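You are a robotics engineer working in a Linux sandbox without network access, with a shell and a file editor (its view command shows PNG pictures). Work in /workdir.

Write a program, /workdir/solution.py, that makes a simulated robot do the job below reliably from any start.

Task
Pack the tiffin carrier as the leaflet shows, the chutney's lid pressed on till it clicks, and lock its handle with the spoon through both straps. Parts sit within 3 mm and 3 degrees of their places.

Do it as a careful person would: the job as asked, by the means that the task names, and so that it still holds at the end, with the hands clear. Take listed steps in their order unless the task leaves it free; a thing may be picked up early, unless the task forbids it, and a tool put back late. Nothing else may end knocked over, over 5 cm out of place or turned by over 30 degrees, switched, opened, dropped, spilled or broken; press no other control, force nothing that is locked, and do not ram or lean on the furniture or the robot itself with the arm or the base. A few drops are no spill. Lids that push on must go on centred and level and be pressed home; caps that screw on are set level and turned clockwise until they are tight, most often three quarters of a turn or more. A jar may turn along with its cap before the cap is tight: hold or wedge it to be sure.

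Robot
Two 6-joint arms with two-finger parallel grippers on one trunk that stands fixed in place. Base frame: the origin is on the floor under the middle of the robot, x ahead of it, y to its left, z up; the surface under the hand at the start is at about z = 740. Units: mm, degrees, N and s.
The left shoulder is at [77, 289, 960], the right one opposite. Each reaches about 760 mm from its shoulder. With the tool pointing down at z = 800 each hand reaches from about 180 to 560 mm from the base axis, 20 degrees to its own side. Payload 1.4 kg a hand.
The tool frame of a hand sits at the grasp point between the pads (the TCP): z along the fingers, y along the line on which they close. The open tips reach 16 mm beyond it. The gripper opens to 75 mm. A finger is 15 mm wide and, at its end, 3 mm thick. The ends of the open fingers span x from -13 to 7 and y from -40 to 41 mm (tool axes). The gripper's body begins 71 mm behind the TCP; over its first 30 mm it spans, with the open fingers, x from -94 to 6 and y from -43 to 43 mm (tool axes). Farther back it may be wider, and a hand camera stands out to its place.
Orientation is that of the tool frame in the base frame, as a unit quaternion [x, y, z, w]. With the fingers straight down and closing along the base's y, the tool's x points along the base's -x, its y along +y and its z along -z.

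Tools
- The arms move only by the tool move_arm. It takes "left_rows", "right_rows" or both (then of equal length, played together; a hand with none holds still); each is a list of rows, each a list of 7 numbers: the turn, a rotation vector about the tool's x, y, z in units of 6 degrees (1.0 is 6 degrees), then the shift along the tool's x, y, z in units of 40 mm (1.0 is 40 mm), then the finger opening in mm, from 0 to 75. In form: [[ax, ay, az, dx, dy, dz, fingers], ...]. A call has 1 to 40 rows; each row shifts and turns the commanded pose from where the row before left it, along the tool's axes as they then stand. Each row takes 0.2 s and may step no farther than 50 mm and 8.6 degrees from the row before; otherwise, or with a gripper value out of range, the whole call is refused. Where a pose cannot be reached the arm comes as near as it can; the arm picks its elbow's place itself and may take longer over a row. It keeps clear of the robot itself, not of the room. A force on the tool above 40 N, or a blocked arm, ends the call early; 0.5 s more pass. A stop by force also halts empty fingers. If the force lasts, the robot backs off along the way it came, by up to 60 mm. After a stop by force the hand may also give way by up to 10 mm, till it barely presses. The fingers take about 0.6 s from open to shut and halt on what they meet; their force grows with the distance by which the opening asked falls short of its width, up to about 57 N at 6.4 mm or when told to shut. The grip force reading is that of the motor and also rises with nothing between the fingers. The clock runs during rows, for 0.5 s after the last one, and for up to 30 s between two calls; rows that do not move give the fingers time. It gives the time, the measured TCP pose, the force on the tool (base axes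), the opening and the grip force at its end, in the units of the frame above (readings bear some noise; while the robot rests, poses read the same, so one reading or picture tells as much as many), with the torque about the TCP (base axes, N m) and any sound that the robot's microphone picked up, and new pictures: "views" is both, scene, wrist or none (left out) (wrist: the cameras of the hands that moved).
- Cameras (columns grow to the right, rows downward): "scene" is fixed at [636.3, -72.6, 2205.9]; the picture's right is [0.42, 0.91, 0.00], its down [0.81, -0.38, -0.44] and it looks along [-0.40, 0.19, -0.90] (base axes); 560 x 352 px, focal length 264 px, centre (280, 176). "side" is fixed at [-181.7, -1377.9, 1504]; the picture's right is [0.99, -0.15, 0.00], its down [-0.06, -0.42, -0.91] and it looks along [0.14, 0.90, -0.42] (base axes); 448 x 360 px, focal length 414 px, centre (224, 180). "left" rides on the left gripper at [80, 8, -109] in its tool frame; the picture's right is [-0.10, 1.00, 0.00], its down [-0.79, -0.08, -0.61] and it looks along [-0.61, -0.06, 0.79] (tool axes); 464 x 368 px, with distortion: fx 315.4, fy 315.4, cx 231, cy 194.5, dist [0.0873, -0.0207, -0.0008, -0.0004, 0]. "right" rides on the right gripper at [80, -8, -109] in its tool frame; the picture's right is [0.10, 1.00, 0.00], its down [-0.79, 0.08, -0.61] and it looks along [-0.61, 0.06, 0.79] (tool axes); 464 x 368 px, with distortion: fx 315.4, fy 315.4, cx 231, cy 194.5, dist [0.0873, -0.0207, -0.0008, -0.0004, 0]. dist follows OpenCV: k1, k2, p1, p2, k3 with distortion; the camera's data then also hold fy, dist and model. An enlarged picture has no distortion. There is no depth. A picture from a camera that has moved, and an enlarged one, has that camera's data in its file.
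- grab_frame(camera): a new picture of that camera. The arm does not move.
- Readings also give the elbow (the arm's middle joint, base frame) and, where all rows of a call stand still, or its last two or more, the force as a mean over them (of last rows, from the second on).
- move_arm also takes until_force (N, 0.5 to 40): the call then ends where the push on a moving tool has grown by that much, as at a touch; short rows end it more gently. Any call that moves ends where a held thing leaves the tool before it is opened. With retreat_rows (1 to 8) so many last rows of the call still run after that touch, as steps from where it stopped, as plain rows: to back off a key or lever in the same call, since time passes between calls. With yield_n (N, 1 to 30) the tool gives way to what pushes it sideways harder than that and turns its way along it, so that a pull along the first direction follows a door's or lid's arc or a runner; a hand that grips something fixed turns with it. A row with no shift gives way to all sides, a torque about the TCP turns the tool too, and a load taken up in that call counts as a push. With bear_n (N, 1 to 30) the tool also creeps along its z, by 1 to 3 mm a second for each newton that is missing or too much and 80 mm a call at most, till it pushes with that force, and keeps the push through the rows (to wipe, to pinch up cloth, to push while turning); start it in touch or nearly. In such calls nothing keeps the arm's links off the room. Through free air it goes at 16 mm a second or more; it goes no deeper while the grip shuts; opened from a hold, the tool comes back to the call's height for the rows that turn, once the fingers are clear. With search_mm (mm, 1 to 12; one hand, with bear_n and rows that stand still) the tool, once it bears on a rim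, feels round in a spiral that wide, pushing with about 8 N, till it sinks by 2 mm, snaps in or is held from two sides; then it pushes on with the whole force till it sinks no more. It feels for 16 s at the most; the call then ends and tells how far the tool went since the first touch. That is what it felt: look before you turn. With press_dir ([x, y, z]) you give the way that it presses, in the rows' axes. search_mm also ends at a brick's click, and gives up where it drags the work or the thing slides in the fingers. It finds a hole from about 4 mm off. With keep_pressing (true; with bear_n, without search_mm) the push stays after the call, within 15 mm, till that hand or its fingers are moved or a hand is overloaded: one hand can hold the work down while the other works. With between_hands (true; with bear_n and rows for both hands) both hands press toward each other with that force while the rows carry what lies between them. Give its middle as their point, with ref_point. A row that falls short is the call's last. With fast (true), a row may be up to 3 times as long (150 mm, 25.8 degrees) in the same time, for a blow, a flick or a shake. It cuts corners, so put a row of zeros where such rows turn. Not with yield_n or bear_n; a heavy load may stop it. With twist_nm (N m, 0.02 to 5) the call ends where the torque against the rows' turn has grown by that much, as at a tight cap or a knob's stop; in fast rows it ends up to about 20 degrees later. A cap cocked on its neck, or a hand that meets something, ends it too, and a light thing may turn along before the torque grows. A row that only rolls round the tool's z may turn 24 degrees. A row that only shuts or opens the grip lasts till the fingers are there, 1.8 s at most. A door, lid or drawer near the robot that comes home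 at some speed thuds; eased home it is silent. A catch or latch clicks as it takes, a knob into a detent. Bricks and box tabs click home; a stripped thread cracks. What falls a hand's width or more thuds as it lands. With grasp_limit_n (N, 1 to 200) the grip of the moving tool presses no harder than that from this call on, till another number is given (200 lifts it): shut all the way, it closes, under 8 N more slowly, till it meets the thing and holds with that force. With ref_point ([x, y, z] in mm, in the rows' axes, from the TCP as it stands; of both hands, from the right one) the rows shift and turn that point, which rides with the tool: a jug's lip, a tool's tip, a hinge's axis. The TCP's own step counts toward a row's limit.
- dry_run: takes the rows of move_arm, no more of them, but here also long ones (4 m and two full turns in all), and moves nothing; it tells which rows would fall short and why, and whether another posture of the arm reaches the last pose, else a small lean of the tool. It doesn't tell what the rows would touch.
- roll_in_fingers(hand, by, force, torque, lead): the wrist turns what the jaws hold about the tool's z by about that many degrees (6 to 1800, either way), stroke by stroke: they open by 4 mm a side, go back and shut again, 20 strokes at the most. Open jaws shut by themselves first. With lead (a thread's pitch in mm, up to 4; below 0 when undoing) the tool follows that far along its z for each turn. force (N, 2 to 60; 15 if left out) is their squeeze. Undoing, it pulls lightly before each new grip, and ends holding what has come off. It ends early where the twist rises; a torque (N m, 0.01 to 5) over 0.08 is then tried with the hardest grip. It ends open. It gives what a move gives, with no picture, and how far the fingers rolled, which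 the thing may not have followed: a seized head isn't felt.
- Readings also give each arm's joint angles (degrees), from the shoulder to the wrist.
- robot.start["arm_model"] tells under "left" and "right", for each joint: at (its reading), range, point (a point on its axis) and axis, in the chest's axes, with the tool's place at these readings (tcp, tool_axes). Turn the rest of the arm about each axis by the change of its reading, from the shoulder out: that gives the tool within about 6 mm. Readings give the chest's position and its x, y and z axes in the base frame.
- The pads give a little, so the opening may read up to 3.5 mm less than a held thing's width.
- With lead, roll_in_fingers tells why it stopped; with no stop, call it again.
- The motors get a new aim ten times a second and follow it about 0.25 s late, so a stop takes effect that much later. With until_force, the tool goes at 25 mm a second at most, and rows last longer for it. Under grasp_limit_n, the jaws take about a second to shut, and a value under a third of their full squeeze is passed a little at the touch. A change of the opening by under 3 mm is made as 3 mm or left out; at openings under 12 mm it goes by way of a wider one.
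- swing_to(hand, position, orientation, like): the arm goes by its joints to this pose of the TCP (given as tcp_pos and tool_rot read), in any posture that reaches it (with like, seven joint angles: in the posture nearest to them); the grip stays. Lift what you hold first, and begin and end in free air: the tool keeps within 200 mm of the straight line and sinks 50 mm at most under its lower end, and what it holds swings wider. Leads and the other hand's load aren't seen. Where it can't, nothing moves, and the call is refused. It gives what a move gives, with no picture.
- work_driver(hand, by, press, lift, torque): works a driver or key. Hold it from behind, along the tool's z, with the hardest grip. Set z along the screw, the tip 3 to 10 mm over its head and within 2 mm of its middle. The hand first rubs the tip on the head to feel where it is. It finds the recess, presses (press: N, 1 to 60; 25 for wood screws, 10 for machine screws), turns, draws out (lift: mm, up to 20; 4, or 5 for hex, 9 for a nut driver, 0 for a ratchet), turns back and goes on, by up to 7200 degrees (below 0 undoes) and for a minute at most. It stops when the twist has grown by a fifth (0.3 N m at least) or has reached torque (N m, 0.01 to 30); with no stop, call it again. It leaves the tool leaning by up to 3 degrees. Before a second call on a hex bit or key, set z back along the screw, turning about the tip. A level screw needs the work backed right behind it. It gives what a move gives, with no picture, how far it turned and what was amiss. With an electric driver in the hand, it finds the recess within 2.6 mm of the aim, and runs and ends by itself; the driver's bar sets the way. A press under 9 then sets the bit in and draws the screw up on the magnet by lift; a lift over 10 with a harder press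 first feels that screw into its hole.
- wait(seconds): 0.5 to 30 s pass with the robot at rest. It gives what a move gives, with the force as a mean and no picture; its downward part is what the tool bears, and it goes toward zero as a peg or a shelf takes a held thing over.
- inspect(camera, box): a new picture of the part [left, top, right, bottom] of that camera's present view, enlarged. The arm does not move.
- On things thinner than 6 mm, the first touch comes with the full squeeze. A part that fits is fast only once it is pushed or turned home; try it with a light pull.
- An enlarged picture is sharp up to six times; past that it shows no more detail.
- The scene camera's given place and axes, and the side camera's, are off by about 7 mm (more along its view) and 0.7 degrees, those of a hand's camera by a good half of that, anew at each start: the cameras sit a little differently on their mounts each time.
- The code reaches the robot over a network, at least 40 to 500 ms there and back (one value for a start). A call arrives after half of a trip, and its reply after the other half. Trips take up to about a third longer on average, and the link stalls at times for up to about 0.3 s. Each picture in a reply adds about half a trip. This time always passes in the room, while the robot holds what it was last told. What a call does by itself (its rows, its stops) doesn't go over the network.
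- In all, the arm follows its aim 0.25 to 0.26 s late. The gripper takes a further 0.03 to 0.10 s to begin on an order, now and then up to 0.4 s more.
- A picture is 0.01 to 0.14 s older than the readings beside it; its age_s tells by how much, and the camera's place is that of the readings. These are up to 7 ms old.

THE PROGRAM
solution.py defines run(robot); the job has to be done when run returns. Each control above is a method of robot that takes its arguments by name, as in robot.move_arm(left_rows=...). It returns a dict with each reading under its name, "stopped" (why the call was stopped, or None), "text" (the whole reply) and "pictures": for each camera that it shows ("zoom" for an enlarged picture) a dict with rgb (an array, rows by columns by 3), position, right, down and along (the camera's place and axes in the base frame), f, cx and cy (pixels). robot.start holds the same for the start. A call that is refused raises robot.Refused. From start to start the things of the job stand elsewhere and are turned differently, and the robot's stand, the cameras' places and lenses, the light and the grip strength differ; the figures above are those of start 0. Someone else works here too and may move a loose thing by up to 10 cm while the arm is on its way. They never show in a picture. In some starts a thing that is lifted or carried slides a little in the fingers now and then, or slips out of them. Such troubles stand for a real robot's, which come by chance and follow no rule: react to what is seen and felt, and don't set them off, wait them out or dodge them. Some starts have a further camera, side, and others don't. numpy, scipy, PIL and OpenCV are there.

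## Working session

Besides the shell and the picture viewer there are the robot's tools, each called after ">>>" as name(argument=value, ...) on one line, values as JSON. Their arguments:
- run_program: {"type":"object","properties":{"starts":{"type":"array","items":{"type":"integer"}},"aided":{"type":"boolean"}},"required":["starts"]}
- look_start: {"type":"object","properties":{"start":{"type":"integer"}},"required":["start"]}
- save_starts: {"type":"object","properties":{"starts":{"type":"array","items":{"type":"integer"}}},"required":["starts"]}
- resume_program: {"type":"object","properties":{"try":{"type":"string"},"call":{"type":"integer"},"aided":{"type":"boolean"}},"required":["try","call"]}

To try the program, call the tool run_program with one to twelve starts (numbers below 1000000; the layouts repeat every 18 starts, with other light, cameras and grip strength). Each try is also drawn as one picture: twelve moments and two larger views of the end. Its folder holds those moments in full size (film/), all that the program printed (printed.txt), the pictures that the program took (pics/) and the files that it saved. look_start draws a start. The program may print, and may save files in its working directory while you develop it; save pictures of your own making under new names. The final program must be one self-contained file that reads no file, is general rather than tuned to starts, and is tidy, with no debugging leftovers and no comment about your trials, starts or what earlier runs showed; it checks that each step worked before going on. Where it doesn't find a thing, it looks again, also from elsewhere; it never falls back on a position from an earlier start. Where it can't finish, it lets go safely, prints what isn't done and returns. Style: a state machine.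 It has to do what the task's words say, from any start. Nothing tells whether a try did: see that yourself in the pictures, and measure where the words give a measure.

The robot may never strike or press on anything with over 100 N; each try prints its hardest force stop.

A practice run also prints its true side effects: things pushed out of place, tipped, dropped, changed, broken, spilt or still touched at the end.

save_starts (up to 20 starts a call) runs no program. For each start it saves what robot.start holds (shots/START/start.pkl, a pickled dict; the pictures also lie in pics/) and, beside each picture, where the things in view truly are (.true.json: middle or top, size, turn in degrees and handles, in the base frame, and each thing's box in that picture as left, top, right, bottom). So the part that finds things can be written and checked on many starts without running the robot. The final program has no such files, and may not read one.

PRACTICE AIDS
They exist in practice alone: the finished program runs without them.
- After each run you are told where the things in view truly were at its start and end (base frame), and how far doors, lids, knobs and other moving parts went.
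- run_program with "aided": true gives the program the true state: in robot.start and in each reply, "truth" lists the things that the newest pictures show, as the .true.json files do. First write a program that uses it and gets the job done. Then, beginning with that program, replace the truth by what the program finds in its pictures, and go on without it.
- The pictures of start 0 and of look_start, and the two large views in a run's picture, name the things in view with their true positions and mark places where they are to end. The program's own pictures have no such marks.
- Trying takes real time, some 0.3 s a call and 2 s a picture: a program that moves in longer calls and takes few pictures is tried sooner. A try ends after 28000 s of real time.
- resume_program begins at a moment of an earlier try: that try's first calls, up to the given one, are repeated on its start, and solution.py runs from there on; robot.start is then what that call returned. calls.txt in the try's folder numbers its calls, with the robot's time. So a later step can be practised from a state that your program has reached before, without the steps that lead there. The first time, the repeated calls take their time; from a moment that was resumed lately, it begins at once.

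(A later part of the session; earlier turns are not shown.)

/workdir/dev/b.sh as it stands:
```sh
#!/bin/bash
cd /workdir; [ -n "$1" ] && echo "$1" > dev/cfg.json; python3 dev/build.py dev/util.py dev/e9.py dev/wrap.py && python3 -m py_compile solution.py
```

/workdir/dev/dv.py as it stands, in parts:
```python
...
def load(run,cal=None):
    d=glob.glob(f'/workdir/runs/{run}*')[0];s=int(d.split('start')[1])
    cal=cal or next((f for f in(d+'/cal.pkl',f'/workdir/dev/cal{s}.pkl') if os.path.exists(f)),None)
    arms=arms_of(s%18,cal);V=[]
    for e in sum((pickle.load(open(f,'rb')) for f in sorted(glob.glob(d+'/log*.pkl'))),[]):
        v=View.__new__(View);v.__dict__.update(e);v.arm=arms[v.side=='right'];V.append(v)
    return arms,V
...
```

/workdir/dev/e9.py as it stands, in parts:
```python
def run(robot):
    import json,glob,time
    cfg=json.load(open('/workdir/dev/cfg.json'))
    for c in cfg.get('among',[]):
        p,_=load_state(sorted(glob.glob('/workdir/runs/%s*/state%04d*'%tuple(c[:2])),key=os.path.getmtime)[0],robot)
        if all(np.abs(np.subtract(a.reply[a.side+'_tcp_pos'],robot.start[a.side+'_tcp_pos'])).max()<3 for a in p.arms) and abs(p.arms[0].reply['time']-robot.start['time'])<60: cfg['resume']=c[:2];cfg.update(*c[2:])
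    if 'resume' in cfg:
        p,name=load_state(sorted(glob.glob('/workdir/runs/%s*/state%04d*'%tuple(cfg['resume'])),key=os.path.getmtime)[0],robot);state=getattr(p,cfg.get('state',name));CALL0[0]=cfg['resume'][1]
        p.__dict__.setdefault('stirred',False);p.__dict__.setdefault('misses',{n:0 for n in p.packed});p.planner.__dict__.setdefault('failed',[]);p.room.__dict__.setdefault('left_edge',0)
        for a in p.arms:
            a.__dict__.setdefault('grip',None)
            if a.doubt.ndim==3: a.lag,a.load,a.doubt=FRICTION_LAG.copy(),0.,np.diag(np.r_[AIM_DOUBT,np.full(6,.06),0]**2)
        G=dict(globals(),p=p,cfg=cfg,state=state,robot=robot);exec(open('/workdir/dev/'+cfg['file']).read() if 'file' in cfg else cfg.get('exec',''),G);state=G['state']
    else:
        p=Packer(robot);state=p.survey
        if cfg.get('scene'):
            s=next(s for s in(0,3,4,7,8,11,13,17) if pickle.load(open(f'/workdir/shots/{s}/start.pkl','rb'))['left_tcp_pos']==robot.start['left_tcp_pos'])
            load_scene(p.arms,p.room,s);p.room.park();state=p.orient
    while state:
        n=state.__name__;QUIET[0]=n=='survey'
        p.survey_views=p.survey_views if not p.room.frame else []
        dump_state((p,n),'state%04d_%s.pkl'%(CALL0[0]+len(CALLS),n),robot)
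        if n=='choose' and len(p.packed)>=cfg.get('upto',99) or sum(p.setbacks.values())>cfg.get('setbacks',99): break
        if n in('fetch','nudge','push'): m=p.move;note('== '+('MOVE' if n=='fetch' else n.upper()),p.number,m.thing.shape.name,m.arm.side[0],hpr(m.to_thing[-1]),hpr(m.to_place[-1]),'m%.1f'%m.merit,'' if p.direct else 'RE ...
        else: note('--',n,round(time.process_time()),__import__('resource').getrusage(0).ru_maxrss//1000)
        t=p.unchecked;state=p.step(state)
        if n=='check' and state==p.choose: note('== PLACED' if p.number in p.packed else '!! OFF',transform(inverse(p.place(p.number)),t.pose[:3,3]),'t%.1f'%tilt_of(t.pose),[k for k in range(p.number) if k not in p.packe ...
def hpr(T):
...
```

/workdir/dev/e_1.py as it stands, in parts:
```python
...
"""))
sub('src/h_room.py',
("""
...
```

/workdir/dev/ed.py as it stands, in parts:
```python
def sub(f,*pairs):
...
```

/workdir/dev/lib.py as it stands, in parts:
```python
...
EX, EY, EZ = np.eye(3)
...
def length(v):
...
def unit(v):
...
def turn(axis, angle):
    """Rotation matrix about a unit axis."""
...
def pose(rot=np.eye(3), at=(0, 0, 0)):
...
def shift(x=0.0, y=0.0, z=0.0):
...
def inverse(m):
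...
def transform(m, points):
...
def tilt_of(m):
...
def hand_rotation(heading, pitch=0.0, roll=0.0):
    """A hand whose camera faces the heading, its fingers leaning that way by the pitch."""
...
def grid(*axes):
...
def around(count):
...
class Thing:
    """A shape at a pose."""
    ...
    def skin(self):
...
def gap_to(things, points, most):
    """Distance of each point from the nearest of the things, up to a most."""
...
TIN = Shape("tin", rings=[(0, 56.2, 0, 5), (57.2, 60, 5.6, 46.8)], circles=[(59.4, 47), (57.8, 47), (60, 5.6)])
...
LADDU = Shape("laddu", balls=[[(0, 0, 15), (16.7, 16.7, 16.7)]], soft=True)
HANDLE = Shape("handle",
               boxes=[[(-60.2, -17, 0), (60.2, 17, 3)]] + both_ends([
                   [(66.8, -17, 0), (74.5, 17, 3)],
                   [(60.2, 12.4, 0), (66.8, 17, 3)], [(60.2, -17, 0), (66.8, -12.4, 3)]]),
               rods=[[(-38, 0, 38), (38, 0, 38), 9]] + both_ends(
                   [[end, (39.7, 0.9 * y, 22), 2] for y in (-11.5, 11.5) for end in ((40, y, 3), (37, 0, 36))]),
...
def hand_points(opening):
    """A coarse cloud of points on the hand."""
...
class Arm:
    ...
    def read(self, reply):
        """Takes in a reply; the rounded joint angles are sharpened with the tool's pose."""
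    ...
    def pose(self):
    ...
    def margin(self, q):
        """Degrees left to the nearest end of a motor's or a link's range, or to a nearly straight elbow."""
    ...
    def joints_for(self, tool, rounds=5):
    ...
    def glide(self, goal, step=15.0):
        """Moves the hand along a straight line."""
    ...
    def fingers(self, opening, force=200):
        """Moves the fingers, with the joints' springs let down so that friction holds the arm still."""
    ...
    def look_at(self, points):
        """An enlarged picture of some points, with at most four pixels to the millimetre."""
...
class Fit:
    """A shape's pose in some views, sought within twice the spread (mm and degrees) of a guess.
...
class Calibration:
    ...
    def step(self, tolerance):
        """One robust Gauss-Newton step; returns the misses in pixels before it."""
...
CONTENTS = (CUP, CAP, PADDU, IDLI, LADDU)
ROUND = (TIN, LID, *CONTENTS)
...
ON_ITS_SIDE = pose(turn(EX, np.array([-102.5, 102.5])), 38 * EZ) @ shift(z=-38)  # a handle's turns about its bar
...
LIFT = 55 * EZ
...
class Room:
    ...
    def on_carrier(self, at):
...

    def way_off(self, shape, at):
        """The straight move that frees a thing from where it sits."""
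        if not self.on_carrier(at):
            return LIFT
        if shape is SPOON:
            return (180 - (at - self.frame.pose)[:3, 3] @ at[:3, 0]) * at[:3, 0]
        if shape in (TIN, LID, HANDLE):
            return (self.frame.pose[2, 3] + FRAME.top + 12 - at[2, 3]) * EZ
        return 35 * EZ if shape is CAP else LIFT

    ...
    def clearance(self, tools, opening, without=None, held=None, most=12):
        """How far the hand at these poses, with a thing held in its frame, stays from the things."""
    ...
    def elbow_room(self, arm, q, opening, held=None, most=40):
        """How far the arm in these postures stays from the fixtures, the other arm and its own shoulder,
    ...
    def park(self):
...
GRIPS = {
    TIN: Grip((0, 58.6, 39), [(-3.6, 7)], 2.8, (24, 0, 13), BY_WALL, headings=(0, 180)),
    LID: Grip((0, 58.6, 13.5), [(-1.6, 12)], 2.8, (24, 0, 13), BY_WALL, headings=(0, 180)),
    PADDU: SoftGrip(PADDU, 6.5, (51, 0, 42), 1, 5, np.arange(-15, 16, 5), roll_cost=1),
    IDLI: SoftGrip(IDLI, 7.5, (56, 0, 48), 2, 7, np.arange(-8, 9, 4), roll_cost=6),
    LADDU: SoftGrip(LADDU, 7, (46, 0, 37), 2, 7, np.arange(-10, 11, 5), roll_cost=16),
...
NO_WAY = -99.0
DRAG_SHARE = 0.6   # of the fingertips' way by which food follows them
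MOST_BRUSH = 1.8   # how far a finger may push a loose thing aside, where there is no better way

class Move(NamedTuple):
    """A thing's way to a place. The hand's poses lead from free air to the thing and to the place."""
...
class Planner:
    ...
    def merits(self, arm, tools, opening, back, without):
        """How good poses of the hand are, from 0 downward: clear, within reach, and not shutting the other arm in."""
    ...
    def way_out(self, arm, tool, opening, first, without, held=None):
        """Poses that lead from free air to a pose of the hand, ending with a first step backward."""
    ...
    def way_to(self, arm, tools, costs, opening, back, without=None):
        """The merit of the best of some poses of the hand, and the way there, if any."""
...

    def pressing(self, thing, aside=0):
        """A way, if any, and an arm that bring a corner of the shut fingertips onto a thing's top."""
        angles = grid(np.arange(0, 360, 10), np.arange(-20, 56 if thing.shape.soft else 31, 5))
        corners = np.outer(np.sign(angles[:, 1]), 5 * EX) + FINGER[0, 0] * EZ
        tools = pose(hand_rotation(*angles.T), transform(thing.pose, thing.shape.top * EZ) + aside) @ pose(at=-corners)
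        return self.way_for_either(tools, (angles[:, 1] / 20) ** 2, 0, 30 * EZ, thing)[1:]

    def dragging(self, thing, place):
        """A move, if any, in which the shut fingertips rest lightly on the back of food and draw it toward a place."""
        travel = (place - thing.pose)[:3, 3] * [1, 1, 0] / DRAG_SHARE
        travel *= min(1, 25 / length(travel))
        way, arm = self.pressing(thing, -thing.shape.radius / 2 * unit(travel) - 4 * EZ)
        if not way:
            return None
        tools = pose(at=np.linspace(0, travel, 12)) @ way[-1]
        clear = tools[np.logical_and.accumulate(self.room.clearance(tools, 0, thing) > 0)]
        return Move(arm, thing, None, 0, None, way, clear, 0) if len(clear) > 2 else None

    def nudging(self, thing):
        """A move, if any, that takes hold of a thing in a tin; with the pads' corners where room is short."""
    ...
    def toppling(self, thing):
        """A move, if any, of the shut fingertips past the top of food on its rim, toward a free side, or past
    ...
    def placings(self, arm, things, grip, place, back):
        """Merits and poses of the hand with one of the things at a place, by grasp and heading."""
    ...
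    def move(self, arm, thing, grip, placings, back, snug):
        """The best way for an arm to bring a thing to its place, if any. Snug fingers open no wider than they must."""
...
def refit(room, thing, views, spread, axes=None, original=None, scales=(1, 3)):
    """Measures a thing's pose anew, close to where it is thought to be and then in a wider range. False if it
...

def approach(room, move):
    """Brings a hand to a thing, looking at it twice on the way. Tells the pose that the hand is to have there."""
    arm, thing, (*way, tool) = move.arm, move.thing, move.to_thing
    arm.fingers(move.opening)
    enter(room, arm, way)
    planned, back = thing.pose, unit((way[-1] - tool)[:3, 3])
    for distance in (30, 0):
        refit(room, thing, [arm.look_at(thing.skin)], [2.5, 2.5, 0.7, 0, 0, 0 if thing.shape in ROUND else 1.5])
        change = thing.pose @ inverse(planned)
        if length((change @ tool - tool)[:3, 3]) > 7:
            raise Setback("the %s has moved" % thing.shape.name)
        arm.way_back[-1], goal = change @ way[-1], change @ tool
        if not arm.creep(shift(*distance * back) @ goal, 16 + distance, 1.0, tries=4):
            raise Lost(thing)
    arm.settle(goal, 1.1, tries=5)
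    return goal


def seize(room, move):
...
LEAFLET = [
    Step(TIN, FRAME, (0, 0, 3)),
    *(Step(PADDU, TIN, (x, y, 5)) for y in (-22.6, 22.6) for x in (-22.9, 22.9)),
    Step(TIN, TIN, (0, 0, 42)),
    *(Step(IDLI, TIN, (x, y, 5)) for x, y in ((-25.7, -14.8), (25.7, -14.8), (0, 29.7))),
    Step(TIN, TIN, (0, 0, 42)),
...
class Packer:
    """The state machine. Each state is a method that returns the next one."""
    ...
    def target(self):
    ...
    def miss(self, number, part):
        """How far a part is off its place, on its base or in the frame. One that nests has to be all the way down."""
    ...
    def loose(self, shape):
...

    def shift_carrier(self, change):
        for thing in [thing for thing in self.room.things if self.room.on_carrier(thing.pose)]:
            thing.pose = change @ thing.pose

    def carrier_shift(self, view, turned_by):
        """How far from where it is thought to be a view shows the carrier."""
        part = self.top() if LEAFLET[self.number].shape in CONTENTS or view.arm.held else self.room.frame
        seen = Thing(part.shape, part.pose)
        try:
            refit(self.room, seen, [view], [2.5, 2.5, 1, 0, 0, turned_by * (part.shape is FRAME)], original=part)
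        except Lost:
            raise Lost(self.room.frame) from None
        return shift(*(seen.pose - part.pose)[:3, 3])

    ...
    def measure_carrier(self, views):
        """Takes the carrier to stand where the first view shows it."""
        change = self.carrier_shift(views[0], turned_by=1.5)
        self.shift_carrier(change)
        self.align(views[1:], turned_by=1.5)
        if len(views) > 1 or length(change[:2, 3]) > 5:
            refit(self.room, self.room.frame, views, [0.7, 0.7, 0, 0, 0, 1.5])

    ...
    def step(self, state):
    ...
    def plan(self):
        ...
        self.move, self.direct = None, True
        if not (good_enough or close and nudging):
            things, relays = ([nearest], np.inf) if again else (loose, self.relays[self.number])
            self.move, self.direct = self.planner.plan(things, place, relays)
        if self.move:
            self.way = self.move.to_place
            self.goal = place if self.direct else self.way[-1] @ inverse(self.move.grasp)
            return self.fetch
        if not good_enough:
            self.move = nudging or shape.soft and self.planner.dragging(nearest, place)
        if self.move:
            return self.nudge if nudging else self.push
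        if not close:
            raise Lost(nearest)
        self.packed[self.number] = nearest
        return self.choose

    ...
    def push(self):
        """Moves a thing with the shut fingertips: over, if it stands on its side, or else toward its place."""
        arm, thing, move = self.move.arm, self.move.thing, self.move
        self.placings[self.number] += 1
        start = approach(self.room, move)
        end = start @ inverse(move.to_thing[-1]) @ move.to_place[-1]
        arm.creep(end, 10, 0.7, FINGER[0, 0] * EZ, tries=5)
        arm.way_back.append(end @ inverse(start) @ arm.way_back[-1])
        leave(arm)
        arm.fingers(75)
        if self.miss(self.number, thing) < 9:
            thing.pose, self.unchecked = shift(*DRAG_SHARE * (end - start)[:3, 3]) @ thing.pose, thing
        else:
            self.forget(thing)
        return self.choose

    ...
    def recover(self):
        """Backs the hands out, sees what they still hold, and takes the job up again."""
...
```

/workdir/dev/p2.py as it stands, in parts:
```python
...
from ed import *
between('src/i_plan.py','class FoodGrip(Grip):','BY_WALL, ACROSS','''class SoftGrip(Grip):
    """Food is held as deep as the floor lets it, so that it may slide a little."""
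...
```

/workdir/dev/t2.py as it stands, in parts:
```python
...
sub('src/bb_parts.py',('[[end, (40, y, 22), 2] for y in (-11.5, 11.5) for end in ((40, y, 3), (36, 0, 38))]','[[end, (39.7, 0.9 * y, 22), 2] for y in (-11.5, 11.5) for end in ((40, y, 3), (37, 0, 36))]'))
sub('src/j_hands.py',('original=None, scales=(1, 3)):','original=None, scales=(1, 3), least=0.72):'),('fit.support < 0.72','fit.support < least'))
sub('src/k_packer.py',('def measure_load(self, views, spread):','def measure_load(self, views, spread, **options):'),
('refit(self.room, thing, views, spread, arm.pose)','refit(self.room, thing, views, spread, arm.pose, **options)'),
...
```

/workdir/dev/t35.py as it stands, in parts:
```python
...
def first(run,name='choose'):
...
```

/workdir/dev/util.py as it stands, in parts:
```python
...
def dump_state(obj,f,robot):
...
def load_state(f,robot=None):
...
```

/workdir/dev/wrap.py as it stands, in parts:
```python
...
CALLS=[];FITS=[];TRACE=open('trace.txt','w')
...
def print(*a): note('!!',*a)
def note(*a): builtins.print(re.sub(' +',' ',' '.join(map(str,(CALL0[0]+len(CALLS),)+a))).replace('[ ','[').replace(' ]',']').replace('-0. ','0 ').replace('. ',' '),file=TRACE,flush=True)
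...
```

>>> resume_program(try="065_start140", call=629)

```text
start 140: the program ran to its end; ended at 1873 s after 233 calls; force stops 0; side effects: none; picture: runs/081_start140/film.png
truly, at the start (base frame, mm): carrier frame middle [413.0, 13.0, 824.0], turned -29.0 degrees; tiffin tin middle [298.0, 207.0, 763.0], turned 102.0 degrees; tiffin tin middle [352.0, 429.0, 763.0], turned -118.0 degrees; tiffin tin middle [637.0, 369.0, 763.0], turned 122.0 degrees; shallow tiffin lid middle [465.0, 207.0, 748.0], turned -15.0 degrees; fried paddu dumpling middle [296.0, -115.0, 757.0], turned -87.0 degrees; fried paddu dumpling middle [383.0, -311.0, 757.0], turned -175.0 degrees; fried paddu dumpling middle [307.0, -298.0, 757.0], turned -82.0 degrees; fried paddu dumpling middle [376.0, -118.0, 757.0], turned 24.0 degrees; small idli middle [372.0, -198.0, 754.0], turned 61.0 degrees; small idli middle [566.0, -302.0, 750.0], turned 26.0 degrees; small idli middle [456.0, -121.0, 754.0], turned 135.0 degrees; boondi laddu middle [452.0, -201.0, 759.0], turned 172.0 degrees; boondi laddu middle [442.0, -328.0, 759.0], turned 75.0 degrees; chutney cup middle [261.0, 71.0, 754.0], turned 86.0 degrees; carrier handle middle [607.0, 94.0, 763.0], turned 93.0 degrees
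truly, at the end (base frame, mm): carrier frame middle [413.0, 13.0, 824.0], turned -29.0 degrees; tiffin tin middle [414.0, 12.0, 767.0], turned 148.0 degrees; tiffin tin middle [414.0, 13.0, 809.0], turned 128.0 degrees; tiffin tin middle [637.0, 369.0, 763.0], turned 122.0 degrees; shallow tiffin lid middle [465.0, 207.0, 748.0], turned -15.0 degrees; fried paddu dumpling middle [383.0, 3.0, 761.0], turned -46.0 degrees; fried paddu dumpling middle [425.0, -18.0, 761.0], turned -153.0 degrees; fried paddu dumpling middle [444.0, 21.0, 761.0], turned 17.0 degrees; fried paddu dumpling middle [404.0, 43.0, 761.0], turned 76.0 degrees; small idli middle [398.0, 35.0, 800.0], turned -82.0 degrees; small idli middle [447.0, 16.0, 800.0], turned 48.0 degrees; small idli middle [400.0, -15.0, 800.0], turned -93.0 degrees; boondi laddu middle [452.0, -201.0, 759.0], turned 172.0 degrees; boondi laddu middle [442.0, -328.0, 759.0], turned 75.0 degrees; chutney cup middle [261.0, 71.0, 754.0], turned 86.0 degrees; carrier handle middle [607.0, 94.0, 763.0], turned 93.0 degrees
```

```bash
cd /workdir && grep '##\|!!' runs/081_start140/trace.txt | grep -v OFF | cut -c1-130
```

```text
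655 ## 7 l 0,0,0 dir -124 gap 8.4 nudge m-11.9 want 2.7 tip 4.6 got 1.5 side 0.2
685 ## 8 r 70,0,0 dir 108 gap 10.4 nudge m-3.2 want 2.6 tip 4.3 got -0.2 side 0.5
709 ## 6 r 100,5,0 dir 17 gap 11.8 nudge m-12.9 want 3.0 tip 5.0 got 4.0 side 1.4
739 ## 7 l 20,-10,0 dir 33 gap 11.3 nudge m-9.1 want 4.2 tip 7.0 got 2.7 side -0.1
776 ## 8 l 40,0,0 dir -36 gap 6.7 nudge m-2.7 want 3.5 tip 5.9 got 0.9 side -0.8
782 ## setback the idli is not where it was
815 ## 7 l 10,10,0 dir -145 gap 10.2 nudge m-11.5 want 3.1 tip 5.2 got 2.6 side 1.3
853 ## 8 l 50,-5,0 dir -57 gap 12.0 nudge m-3.0 want 2.0 tip 3.3 got -0.2 side -0.0
858 ## setback the idli is not where it was
```

```bash
cd /workdir && awk '($1>=777 && $1<=782) || ($1>=854 && $1<=858)' runs/081_start140/trace.txt | cut -c1-150; grep ' F[0-9]* idli \[[0-9]*\] ' runs/081_start140/trace.txt | cut -c1-110 | head -14; cat src/e_fit.py | sed -n '5,109p'
```

```text
779 fingers r (0,) 0.0 39.6
782 F42 idli [20] [449 18.4 788.9] d [0 0 0 0 0 0.] sup 0.00 seen 0.14 [2.5 2.5 0.7 0 0 0.]
782 F43 idli [20] [449 18.4 788.9] d [0 0 0 0 0 0.] sup 0.00 seen 0.14 [7.5 7.5 2.1 8 8 8.]
782 ## setback the idli is not where it was
855 fingers r (0,) 0.0 39.6
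858 F60 idli [29] [448.1 18.6 789.2] d [0 0 0 0 0 0.] sup 0.00 seen 0.16 [2.5 2.5 0.7 0 0 0.]
858 F61 idli [29] [448.1 18.6 789.2] d [0 0 0 0 0 0.] sup 0.00 seen 0.16 [7.5 7.5 2.1 8 8 8.]
858 ## setback the idli is not where it was
633 F0 idli [0] [399.8 40.4 790.1] d [0 -0.6 -0.2 0 0 0.] sup 0.82 seen 0.27 [0.5 0.1 0.6 0 0 0.]
633 F1 idli [0] [399.6 40.6 790.7] d [-0.2 -0.4 0.4 2 -2.7 -0.1] sup 0.88 seen 0.25 [1.5 0.2 1.9 3.4 6 8.]
636 F2 idli [1] [400 40.4 790.2] d [0.3 0.1 0 0 0 -0.] sup 0.89 seen 0.28 [0.4 0.1 0.6 0 0 0.]
660 F9 idli [4] [400.3 -9.5 789.8] d [0.5 0.7 -0.1 0 0 0.] sup 0.94 seen 0.50 [0.1 0.3 0.6 0 0 0.]
662 F10 idli [5] [400.1 -9.9 789.8] d [-0.3 -0.4 0 0 0 0.] sup 1.00 seen 0.48 [0.1 0.3 0.6 0 0 0.]
691 F17 idli [8] [443.3 17.2 790.1] d [-0.4 -0.1 0.5 0 0 0.] sup 1.00 seen 0.94 [0.1 0.3 0.5 0 0 0.]
693 F18 idli [9] [442.9 17.1 790.3] d [-0.3 -0.1 0.2 0 0 0.] sup 1.00 seen 0.95 [0.1 0.3 0.5 0 0 0.]
715 F25 idli [12] [398.1 38.1 789.6] d [0.2 -1.2 -1.2 0 0 -0.] sup 0.84 seen 0.59 [0.2 0.1 0.6 0 0 0.]
715 F26 idli [12] [398.3 38.2 788.1] d [0.4 -1.2 -2.8 -0.9 1.7 0.] sup 0.79 seen 0.59 [0.6 0.1 1.3 1.3 2.1 8.]
717 F27 idli [13] [398.3 38.6 788.9] d [0.2 0.5 -0.8 0 0 -0.] sup 0.90 seen 0.62 [0.2 0.1 0.6 0 0 0.]
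745 F34 idli [16] [400.2 -10.3 790.9] d [0.5 -0.5 -0.5 0 0 0.] sup 0.97 seen 0.56 [0.3 0.2 0.5 0 0 0.]
751 F35 idli [17] [400.2 -10.5 790.7] d [0 -0.2 -0.2 0 0 -0.] sup 0.97 seen 0.56 [0.3 0.2 0.5 0 0 0.]
782 F42 idli [20] [449 18.4 788.9] d [0 0 0 0 0 0.] sup 0.00 seen 0.14 [2.5 2.5 0.7 0 0 0.]
782 F43 idli [20] [449 18.4 788.9] d [0 0 0 0 0 0.] sup 0.00 seen 0.14 [7.5 7.5 2.1 8 8 8.]
    for corners in solids + [grid([-94, 9], [-64, 64], [-63, -90])]:
        pixels = view.project(transform(view.hand, corners.reshape(-1, 3)))
        cv2.fillConvexPoly(mask, cv2.convexHull(np.int32(pixels)), 0)
    return cv2.erode(mask, np.ones((2 * margin + 1,) * 2, np.uint8)) > 0


# ----------------------------------------------------------------------------------------------
# Fitting outlines to pictures
# ----------------------------------------------------------------------------------------------

class EdgeProfiles:
    """Edge strength across each visible point of a thing's outline, in some views.

    The unknowns are the thing's shift and turn in some axes and its size, in units of their spread."""

    def __init__(self, shape, at, views, spread, axes, others, reach):
        rows, self.outline = [], []
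        for view in views:
            eye = view.pose[:3, 3]
            points, tangents = shape.outline(transform(inverse(at), eye))
            points, tangents = transform(at, points), tangents @ at[:3, :3].T
            pixels = view.project(points)
            seen = view.shows(pixels, 4)
            seen[seen] = in_sight([Thing(shape, at), *others, *view.screening], points[seen], eye)
            self.outline.append(len(points))
            points, tangents, pixels = points[seen], tangents[seen], pixels[seen]
            ways = unit(view.project(points + 0.1 * tangents) - pixels)
            normals = ways[:, ::-1] * [1, -1]
            by_shift = np.stack([np.sum((view.project(points + 0.1 * e) - pixels) * normals, 1) * 10
                                 for e in np.eye(3)], 1)
            by_turn = np.radians(np.cross(points - axes[:3, 3], by_shift))
            motion = np.c_[by_shift @ axes[:3, :3], by_turn @ axes[:3, :3]] * spread
            growth = np.sum((points - transform(at, shape.middle)) * by_shift, 1) * (0.005 if shape.soft else 0.001)
            rows.append((view, pixels, ways, normals, np.c_[motion, growth]))
        self.motion = np.vstack([row[-1] for row in rows])
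        self.half = int(np.clip(reach * length(self.motion).max(initial=0), 0, 110)) + 8
        across, beside = np.arange(-self.half - 1, self.half + 2), np.arange(-3, 4, 1.5)
        strengths = []
        for view, pixels, ways, normals, _ in rows:
            spots = pixels[:, None] + normals[:, None] * across[:, None]
            colours = np.mean([view.colours(spots + s * ways[:, None]) for s in beside], axis=0)
            usable = view.shows(spots)
            strengths.append(length(colours[:, 2:] - colours[:, :-2]) * usable[:, 1:-1] / view.grain)
        slope = np.vstack(strengths)
        before, after = np.roll(slope, 1, 1), np.roll(slope, -1, 1)
        self.peaks = np.where((slope > before) & (slope >= after), slope**2 / (slope**2 + 25), 0)
        self.peaks *= (slope > 2.2) * (0.6 + 0.4 * slope / (slope + 15))
        bend = np.minimum(before + after - 2 * slope, -1e-6)
        self.offsets = across[1:-1] + np.clip((before - after) / (2 * bend), -0.5, 0.5)

    def search(self, rng):
        """The unknowns that bring most points near edges, by narrowing down random guesses."""
        guesses, blur = rng.uniform(-2, 2, (2500, 7)), np.inf
        starts = np.arange(len(self.peaks)) * self.peaks.shape[1] + self.half
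        for _ in range(9):
            moves = np.float32(guesses) @ np.float32(self.motion.T)
            blur = np.clip(0.16 * np.median(moves.std(0)), 0.8, blur)
            field = ndimage.gaussian_filter1d(ndimage.maximum_filter1d(self.peaks, 2 * int(blur) + 1), blur)
            scores = field.ravel()[starts + np.clip(np.rint(moves), -self.half, self.half).astype(int)].mean(1)
            best = guesses[np.argsort(-scores * (1 - 0.004 * np.sum(guesses**2, 1)))[:40]]
            parents, first, second = best[rng.integers(0, 40, (3, 700))]
            guesses = np.r_[best, parents + 0.45 * (first - second)]
        return best[0]

    def nearest(self, values, tolerance):
        """For each point its miss of the best edge close by, and that edge's worth."""
        misses = self.offsets - (self.motion @ values)[:, None]
        worth = self.peaks * np.exp(-0.5 * (misses / tolerance) ** 2)
        index = np.arange(len(worth)), worth.argmax(1)
        return misses[index], worth[index]

    def refine(self, values, prior, tolerances):
        for tolerance in tolerances:
            misses, worth = self.nearest(values, tolerance)
            weighted = self.motion.T * worth * min(1, 60 / len(worth))
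            self.normal = weighted @ self.motion + np.eye(7)
            values = values + np.linalg.solve(self.normal, weighted @ misses + prior - values)
        return values


class Fit:
    """A shape's pose in some views, sought within twice the spread (mm and degrees) of a guess.

    support is the share of its visible outline that lies on edges, and doubt is the pose's spread."""

    def __init__(self, shape, guess, views, spread, others=(), axes=None):
        spread = np.maximum(spread, 1e-3)
        axes = pose(at=transform(guess, shape.middle)) if axes is None else axes
        self.pose, self.support, self.doubt, self.seen = guess, 0.0, spread, 0.0
        total, rng = np.zeros(7), np.random.default_rng(0)
        for reach in (3, 0, 0):
            edges = EdgeProfiles(shape, self.pose, views, spread, axes, others, reach)
            self.seen = len(edges.peaks) / np.mean(edges.outline)
            if len(edges.peaks) < 12:
                self.support = 0.0
                return
            values = edges.refine(edges.search(rng) if reach else np.zeros(7), -total, (2, 2, 1.5, 1.5, 1.2, 1.2))
            total[:6] += values[:6]
            twist = values[:6] * spread
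            self.pose = axes @ nudged(np.eye(4), twist) @ inverse(axes) @ self.pose
            axes = axes @ shift(*twist[:3])
            self.support = np.mean(edges.nearest(values, 1.2)[1] > 0.12)
            self.doubt = spread * np.sqrt(np.diag(np.linalg.inv(edges.normal)))[:6]
```

```bash
cd /workdir && export OMP_NUM_THREADS=1 OPENBLAS_NUM_THREADS=1 && python3 - <<'E'
import sys; sys.path.insert(0,'dev')
from ed import sub
sub('src/e_fit.py',("                self.support = 0.0\n                return","                self.support = self.seen = 0.0\n                return"))
sub('src/h_room.py',("""    def way_off(self, shape, at):""","""    def shift_carrier(self, change):
        for thing in [thing for thing in self.things if self.on_carrier(thing.pose)]:
            thing.pose = change @ thing.pose

    def way_off(self, shape, at):"""))
sub('src/j_hands.py',("""def approach(room, move):""",'''def look_again(room, arm, thing):
    """Measures a thing with the hand that is about to touch it. In a tin it may be partly hidden, so the tin's
    rim is measured first."""
    spread = np.array([2.5, 2.5, 0.7, 0, 0, 0 if thing.shape in ROUND else 1.5])
    tins = [tin for tin in room.things if tin.shape is TIN and room.on_carrier(tin.pose)]
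    if tins and thing.shape in CONTENTS and room.on_carrier(thing.pose):
        tin = max(tins, key=lambda tin: tin.pose[2, 3])
        seen, view = Thing(TIN, tin.pose), arm.look_at(transform(tin.pose, TIN.radius * around(24) + TIN.top * EZ))
        with suppress(Lost):
            if refit(room, seen, [view], [2.5, 2.5, 1, 0, 0, 0], original=tin):
                room.shift_carrier(shift(*(seen.pose - tin.pose)[:3, 3]))
                spread *= 0.4
    refit(room, thing, [arm.look_at(thing.skin)], spread)


def approach(room, move):'''),
("        refit(room, thing, [arm.look_at(thing.skin)], [2.5, 2.5, 0.7, 0, 0, 0 if thing.shape in ROUND else 1.5])\n        change","        look_again(room, arm, thing)\n        change"),
("if length((change @ tool - tool)[:3, 3]) > 7:","if length((change @ tool - tool)[:3, 3]) > (12 if room.on_carrier(planned) else 7):"))
sub('src/i_plan.py',
("DRAG_SHARE = 0.6   # of the fingertips' way by which food follows them\n","TIGHT = -10.0      # merit of a pose in which the hand has hardly any room\nDRAG_SLACK = 3.0   # how far the fingertips go before food follows them\n"),
("""        travel = (place - thing.pose)[:3, 3] * [1, 1, 0] / DRAG_SHARE
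        travel *= min(1, 25 / length(travel))
""","""        wanted = (place - thing.pose)[:3, 3] * [1, 1, 0]
        travel = unit(wanted) * min(length(wanted) + DRAG_SLACK, 25)
"""))
s=open('src/k_packer.py').read()
a=s.index("    def shift_carrier");b=s.index("    def carrier_shift")
s=(s[:a]+s[b:]).replace("self.shift_carrier(change)","self.room.shift_carrier(change)").replace("self.shift_carrier(","room.shift_carrier(")
open('src/k_packer.py','w').write(s)
sub('src/k_packer.py',
("""        if not good_enough:
            self.move = nudging or shape.soft and self.planner.dragging(nearest, place)
        if self.move:
            return self.nudge if nudging else self.push
""","""        if not good_enough:
            cramped = not nudging or nudging.merit < TIGHT and self.placings[self.number] != 3
            self.move = shape.soft and cramped and self.planner.dragging(nearest, place) or nudging
        if self.move:
            return self.nudge if self.move is nudging else self.push
"""),
("""        if self.miss(self.number, thing) < 9:
            thing.pose, self.unchecked = shift(*DRAG_SHARE * (end - start)[:3, 3]) @ thing.pose, thing
        else:
""","""        self.stirred |= self.room.on_carrier(thing.pose)
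        if self.miss(self.number, thing) < 9:
            thing.pose, self.unchecked = shift(*(end - start)[:3, 3] / 2) @ thing.pose, thing
        else:
"""))
E
cat > dev/x_all.py <<'E'
import traceback
rng=np.random.default_rng(int(abs(sum(robot.start['left_tcp_pos']+robot.start['right_force']))*1000));room=p.room
def drive(state,number,until):
    while state and len(CALLS)<420:
        p.number=number
        if state==p.choose:
            if p.missing: state=p.search
            elif until(): return
            else: room.park();state=p.plan
        if state==p.push: m=p.move;note('## PUSH',m.thing.shape.name,m.arm.side[0],hpr(m.to_thing[-1]),m.thing.middle,(m.to_place[-1]-m.to_thing[-1])[:2,3])
        if state in(p.fetch,p.give_up): note('## stop',state.__name__);return
        n=state.__name__;note('--',n);dump_state((p,n),'state%04d_%s.pkl'%(len(CALLS),n),robot);state=p.step(state)
        if n=='search' and not p.missing: note('## found',room.things[-1].middle,'tilt %.0f'%tilt_of(room.things[-1].pose))
try:
    h,=p.loose(HANDLE);g=GRIPS[HANDLE];room.park();opts=[]
    for arm in p.arms:
        for s in(1,-1):
            A=grid((0,180),range(-20,46,10));A=np.c_[A,np.where(A[:,0]>0,-s,s)*20]
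            tools=h.pose@pose(hand_rotation(*A.T),g.point)@shift(4,0,-9)
            ch=[shift(z=4)@h.pose@pose(turn(EX,-s*a),[0,17*s,0])@shift(0,-17*s)@inverse(h.pose) for a in(0,25,50,72)]
            ok=np.min([p.planner.merits(arm,c@tools,26,20*EZ,h) for c in ch],0)-30*(gap_to([t for t in room.things if t is not h],transform(ch[-1],h.skin),20).min()<10)
            me,way=p.planner.way_to(arm,tools,-ok,40,LIFT,h)
            if way: opts.append((me,arm,way,ch))
    me,arm,way,ch=max(opts,key=lambda o:o[0]);note('## knock',me)
    seize(room,Move(arm,h,g,40,inverse(h.pose)@way[-1],way,way,0));T=arm.pose
    for c in ch: arm.glide(c@T)
    arm.held=None;arm.fingers(36);arm.glide(shift(z=8)@arm.pose@shift(z=-45));arm.glide(shift(z=50)@arm.pose);arm.way_back=[];arm.fingers(75)
    p.missing.append((HANDLE,h.middle));drive(p.choose,15,lambda:tilt_of(p.loose(HANDLE)[0].pose)<30 or p.placings[15]>=2)
except Exception: note('## exc',traceback.format_exc()[-300:]);p.recover()
try:
    p.missing.clear()
    t=max((t for t in room.things if t.shape.soft),key=lambda t:min(length((t.middle-a.chain.points[0])[:2]) for a in p.arms))
    n=p.number=[s.shape for s in LEAFLET].index(t.shape);room.park();p.move=p.planner.dragging(t,p.target())
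    drive(p.push,n,lambda:True)
except Exception: note('## exc',traceback.format_exc()[-300:]);p.recover()
p.placings.clear();p.setbacks.clear();p.missing.clear()
kind=rng.choice(3,p=[.45,.4,.15]);steps=LEAFLET[:1]+[LEAFLET[1:5],LEAFLET[6:9],LEAFLET[11:13]][kind];cfg['upto']=len(steps);LEAFLET[:len(steps)+1]=steps+[LEAFLET[5]]
_lower,_target=Packer.lower,Packer.target
def lower(self):
    a=rng.uniform(0,7);r=rng.uniform(2.5,5)*(self.direct and self.move.thing.shape.soft and not self.placings[self.number])
    Packer.target=lambda s:shift(r*np.cos(a),r*np.sin(a))@_target(s)
    try: return _lower(self)
    finally: Packer.target=_target
Packer.lower=lower
state=p.choose
E
python3 - <<'E'
import sys; sys.path.insert(0,'/workdir/dev')
from ed import sub
sub('dev/e9.py',("        if n=='choose' and len(p.packed)>=cfg.get('upto',99) or","        if n=='choose' and 'first' in cfg:\n            G=dict(globals(),p=p,cfg=cfg,state=state,robot=robot);exec(open('/workdir/dev/'+cfg.pop('first')).read(),G);state=G['state'];continue\n        if n=='choose' and (len(p.packed)>=cfg.get('upto',99) or len(CALLS)>cfg.get('calls',1e9)) or"))
E
python3 dev/build.py - && cat > dev/t80.py <<'E'
from dv import *
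exec(open('e9.py').read().split('def hpr')[1].join(['def hpr','']))
p,n=load_state('/workdir/runs/063_start136/state0793_plan.pkl');room=p.room;p.stirred=False
t,=p.loose(LADDU);t.pose=shift(41,23)@t.pose
m=p.planner.dragging(t,p.target());print(m and (m.arm.side,hpr(m.to_thing[-1]),(m.to_place[-1]-m.to_thing[-1])[:3,3]))
h,=p.loose(HANDLE);h0=h.pose
for L in ON_ITS_SIDE:
    h.pose=shift(z=-29)@h0@L;print(h.skin[:,2].min(),h.skin[:,2].max(),tilt_of(h.pose))
    m=p.planner.toppling(h);print(m and (m.arm.side,hpr(m.to_thing[-1]),m.merit,transform(inverse(h.pose)@m.to_thing[-1],16*EZ),transform(inverse(h.pose)@m.to_place[-1],16*EZ)))
# detection on the pictures of 071_start176
arm=p.arms[0];V=[]
for n in (1477,1479,1481,1496,1498,1500):
    f=f'../runs/071_start176/pics/{n}_zoom'
    if not os.path.exists(f+'.json'): continue
    j=json.load(open(f+'.json'));print(n,j['position'])
E
cd dev; python3 t80.py; sed -n 8,27p ../src/d_view.py; cd ..; awk 'length>120' dev/lib.py
```

```text
None
739.0316690996176 772.8750521835096 102.5
('left', '105,0,-10', np.float64(-0.6225399558962235), array([  0.  , -13.91,  18.43]), array([ -0.  ,   1.02, -48.94]))
739.0316690996176 772.8750521835096 102.5
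('left', '105,0,0', np.float64(-0.867940455006695), array([-0.  , 13.91, 18.43]), array([  0.  ,  -1.02, -48.94]))
1477 [469.4, -112.8, 986.6]
1479 [337.6, 342.2, 1055.5]
1481 [539.2, -156.7, 1124.7]
1496 [173.1, -447.1, 1042.9]
1498 [397.0, 314.2, 1046.4]
1500 [585.2, -246.8, 1045.8]
def camera_pose(picture):
    axes = np.array([picture["right"], picture["down"], picture["along"]]).T
    return pose(Rotation.from_matrix(axes).as_matrix(), picture["position"])


class View:
    """A picture from a hand camera with the state of the arm that took it."""

    def __init__(self, arm, picture):
        self.arm, self.rgb = arm, np.ascontiguousarray(picture["rgb"], np.uint8)
        self.focal = picture["f"]
        self.centre = np.array([picture["cx"], picture["cy"]]) - 0.5
        self.lens = np.array(picture.get("dist", np.zeros(5)), float)
        self.q = arm.chain.backward(camera_pose(picture) @ inverse(arm.read_mount))
        self.play, self.width, self.screening = arm.play.copy(), arm.width, [STAND]
        self.place()

    def place(self, slack=0.0):
        self.hand = self.arm.pose_at(self.q, self.play + slack)
        self.pose = self.hand @ self.arm.mount
```

```bash
cd /workdir/dev && export OMP_NUM_THREADS=1 OPENBLAS_NUM_THREADS=1 && cat > t81.py <<'E'
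from dv import *
p,n=load_state('/workdir/runs/063_start136/state0793_plan.pkl');room=p.room;p.stirred=False
t,=p.loose(LADDU);t.pose=shift(41,23)@t.pose;arm=p.arms[1];print(arm.chain.points[0],length((t.middle-arm.chain.points[0])[:2]))
u=unit((p.target()-t.pose)[:3,3]*[1,1,0])
for pitch in (45,50,55,60):
  for h in (0,10,20):
    tool=pose(hand_rotation(h,pitch),transform(t.pose,t.shape.top*EZ)-8.3*u-4*EZ)@shift(-5,0,-16)
    q=arm.joints_for(np.array([tool,shift(z=30)@tool]),rounds=2);b=hand_points(0)
    print(pitch,h,q[:,2],arm.margin(q),'low %.0f'%(transform(tool,b[b[:,2]<-30])[:,2].min()-740),room.elbow_room(arm,np.nan_to_num(q),0),room.clearance(tool[None],0,t),p.planner.way_out(arm,tool,0,30*EZ,t) is not None)
E
python3 t81.py
```

```text
[  60.  -300.   919.1] 680.9005386429886
45 0 [nan nan] [-99. -99.] low 40 [40. 40.] [12.] False
45 10 [nan nan] [-99. -99.] low 40 [40. 40.] [12.] False
45 20 [nan nan] [-99. -99.] low 40 [40. 40.] [12.] False
50 0 [35.99 34.33] [2.   1.16] low 27 [-12.85  -0.22] [8.83] False
50 10 [38.89 37.46] [3.44 2.73] low 27 [-6.51 -0.71] [8.91] False
50 20 [36.46 34.83] [2.23 1.42] low 27 [-0.5  -0.33] [9.63] False
55 0 [50.62 50.25] [9.31 9.13] low 13 [-3.61  1.93] [-4.89] False
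55 10 [52.6  52.28] [10.3  10.14] low 13 [2.25 3.99] [-4.79] False
55 20 [50.93 50.57] [9.47 9.29] low 13 [5.2  7.88] [2.8] False
60 0 [59.94 60.22] [13.97 14.11] low 0 [3.9  8.37] [-18.52] False
60 10 [61.66 61.96] [14.83 14.98] low 0 [ 7.1  12.78] [-17.57] True
60 20 [60.21 60.49] [14.1  14.25] low 0 [10.75 17.2 ] [2.8] True
```

```bash
cd /workdir && export OMP_NUM_THREADS=1 OPENBLAS_NUM_THREADS=1 && python3 - <<'E'
import sys; sys.path.insert(0,'dev')
from ed import sub
sub('src/i_plan.py',
("    def pressing(self, thing, aside=0):","    def pressing(self, thing, aside=0, most_pitch=30, rolls=(0,)):"),
("np.arange(-20, 56 if thing.shape.soft else 31, 5))","np.arange(-20, most_pitch + 1, 5), rolls)"),
("(angles[:, 1] / 20) ** 2, 0, 30 * EZ","length(angles[:, 1:] / 20) ** 2, 0, 30 * EZ"),
("unit(travel) - 4 * EZ)","unit(travel) - 4 * EZ, 55, range(-30, 31, 10))"))
E
python3 dev/build.py - && cd dev && python3 t80.py | head -1; cd ..; awk 'length>120' dev/lib.py; dev/b.sh '{"setbacks":14,"first":"x_all.py","calls":640}'
```

```text
('right', '10,50,20', array([-19.83,  15.22,   0.  ]))
```

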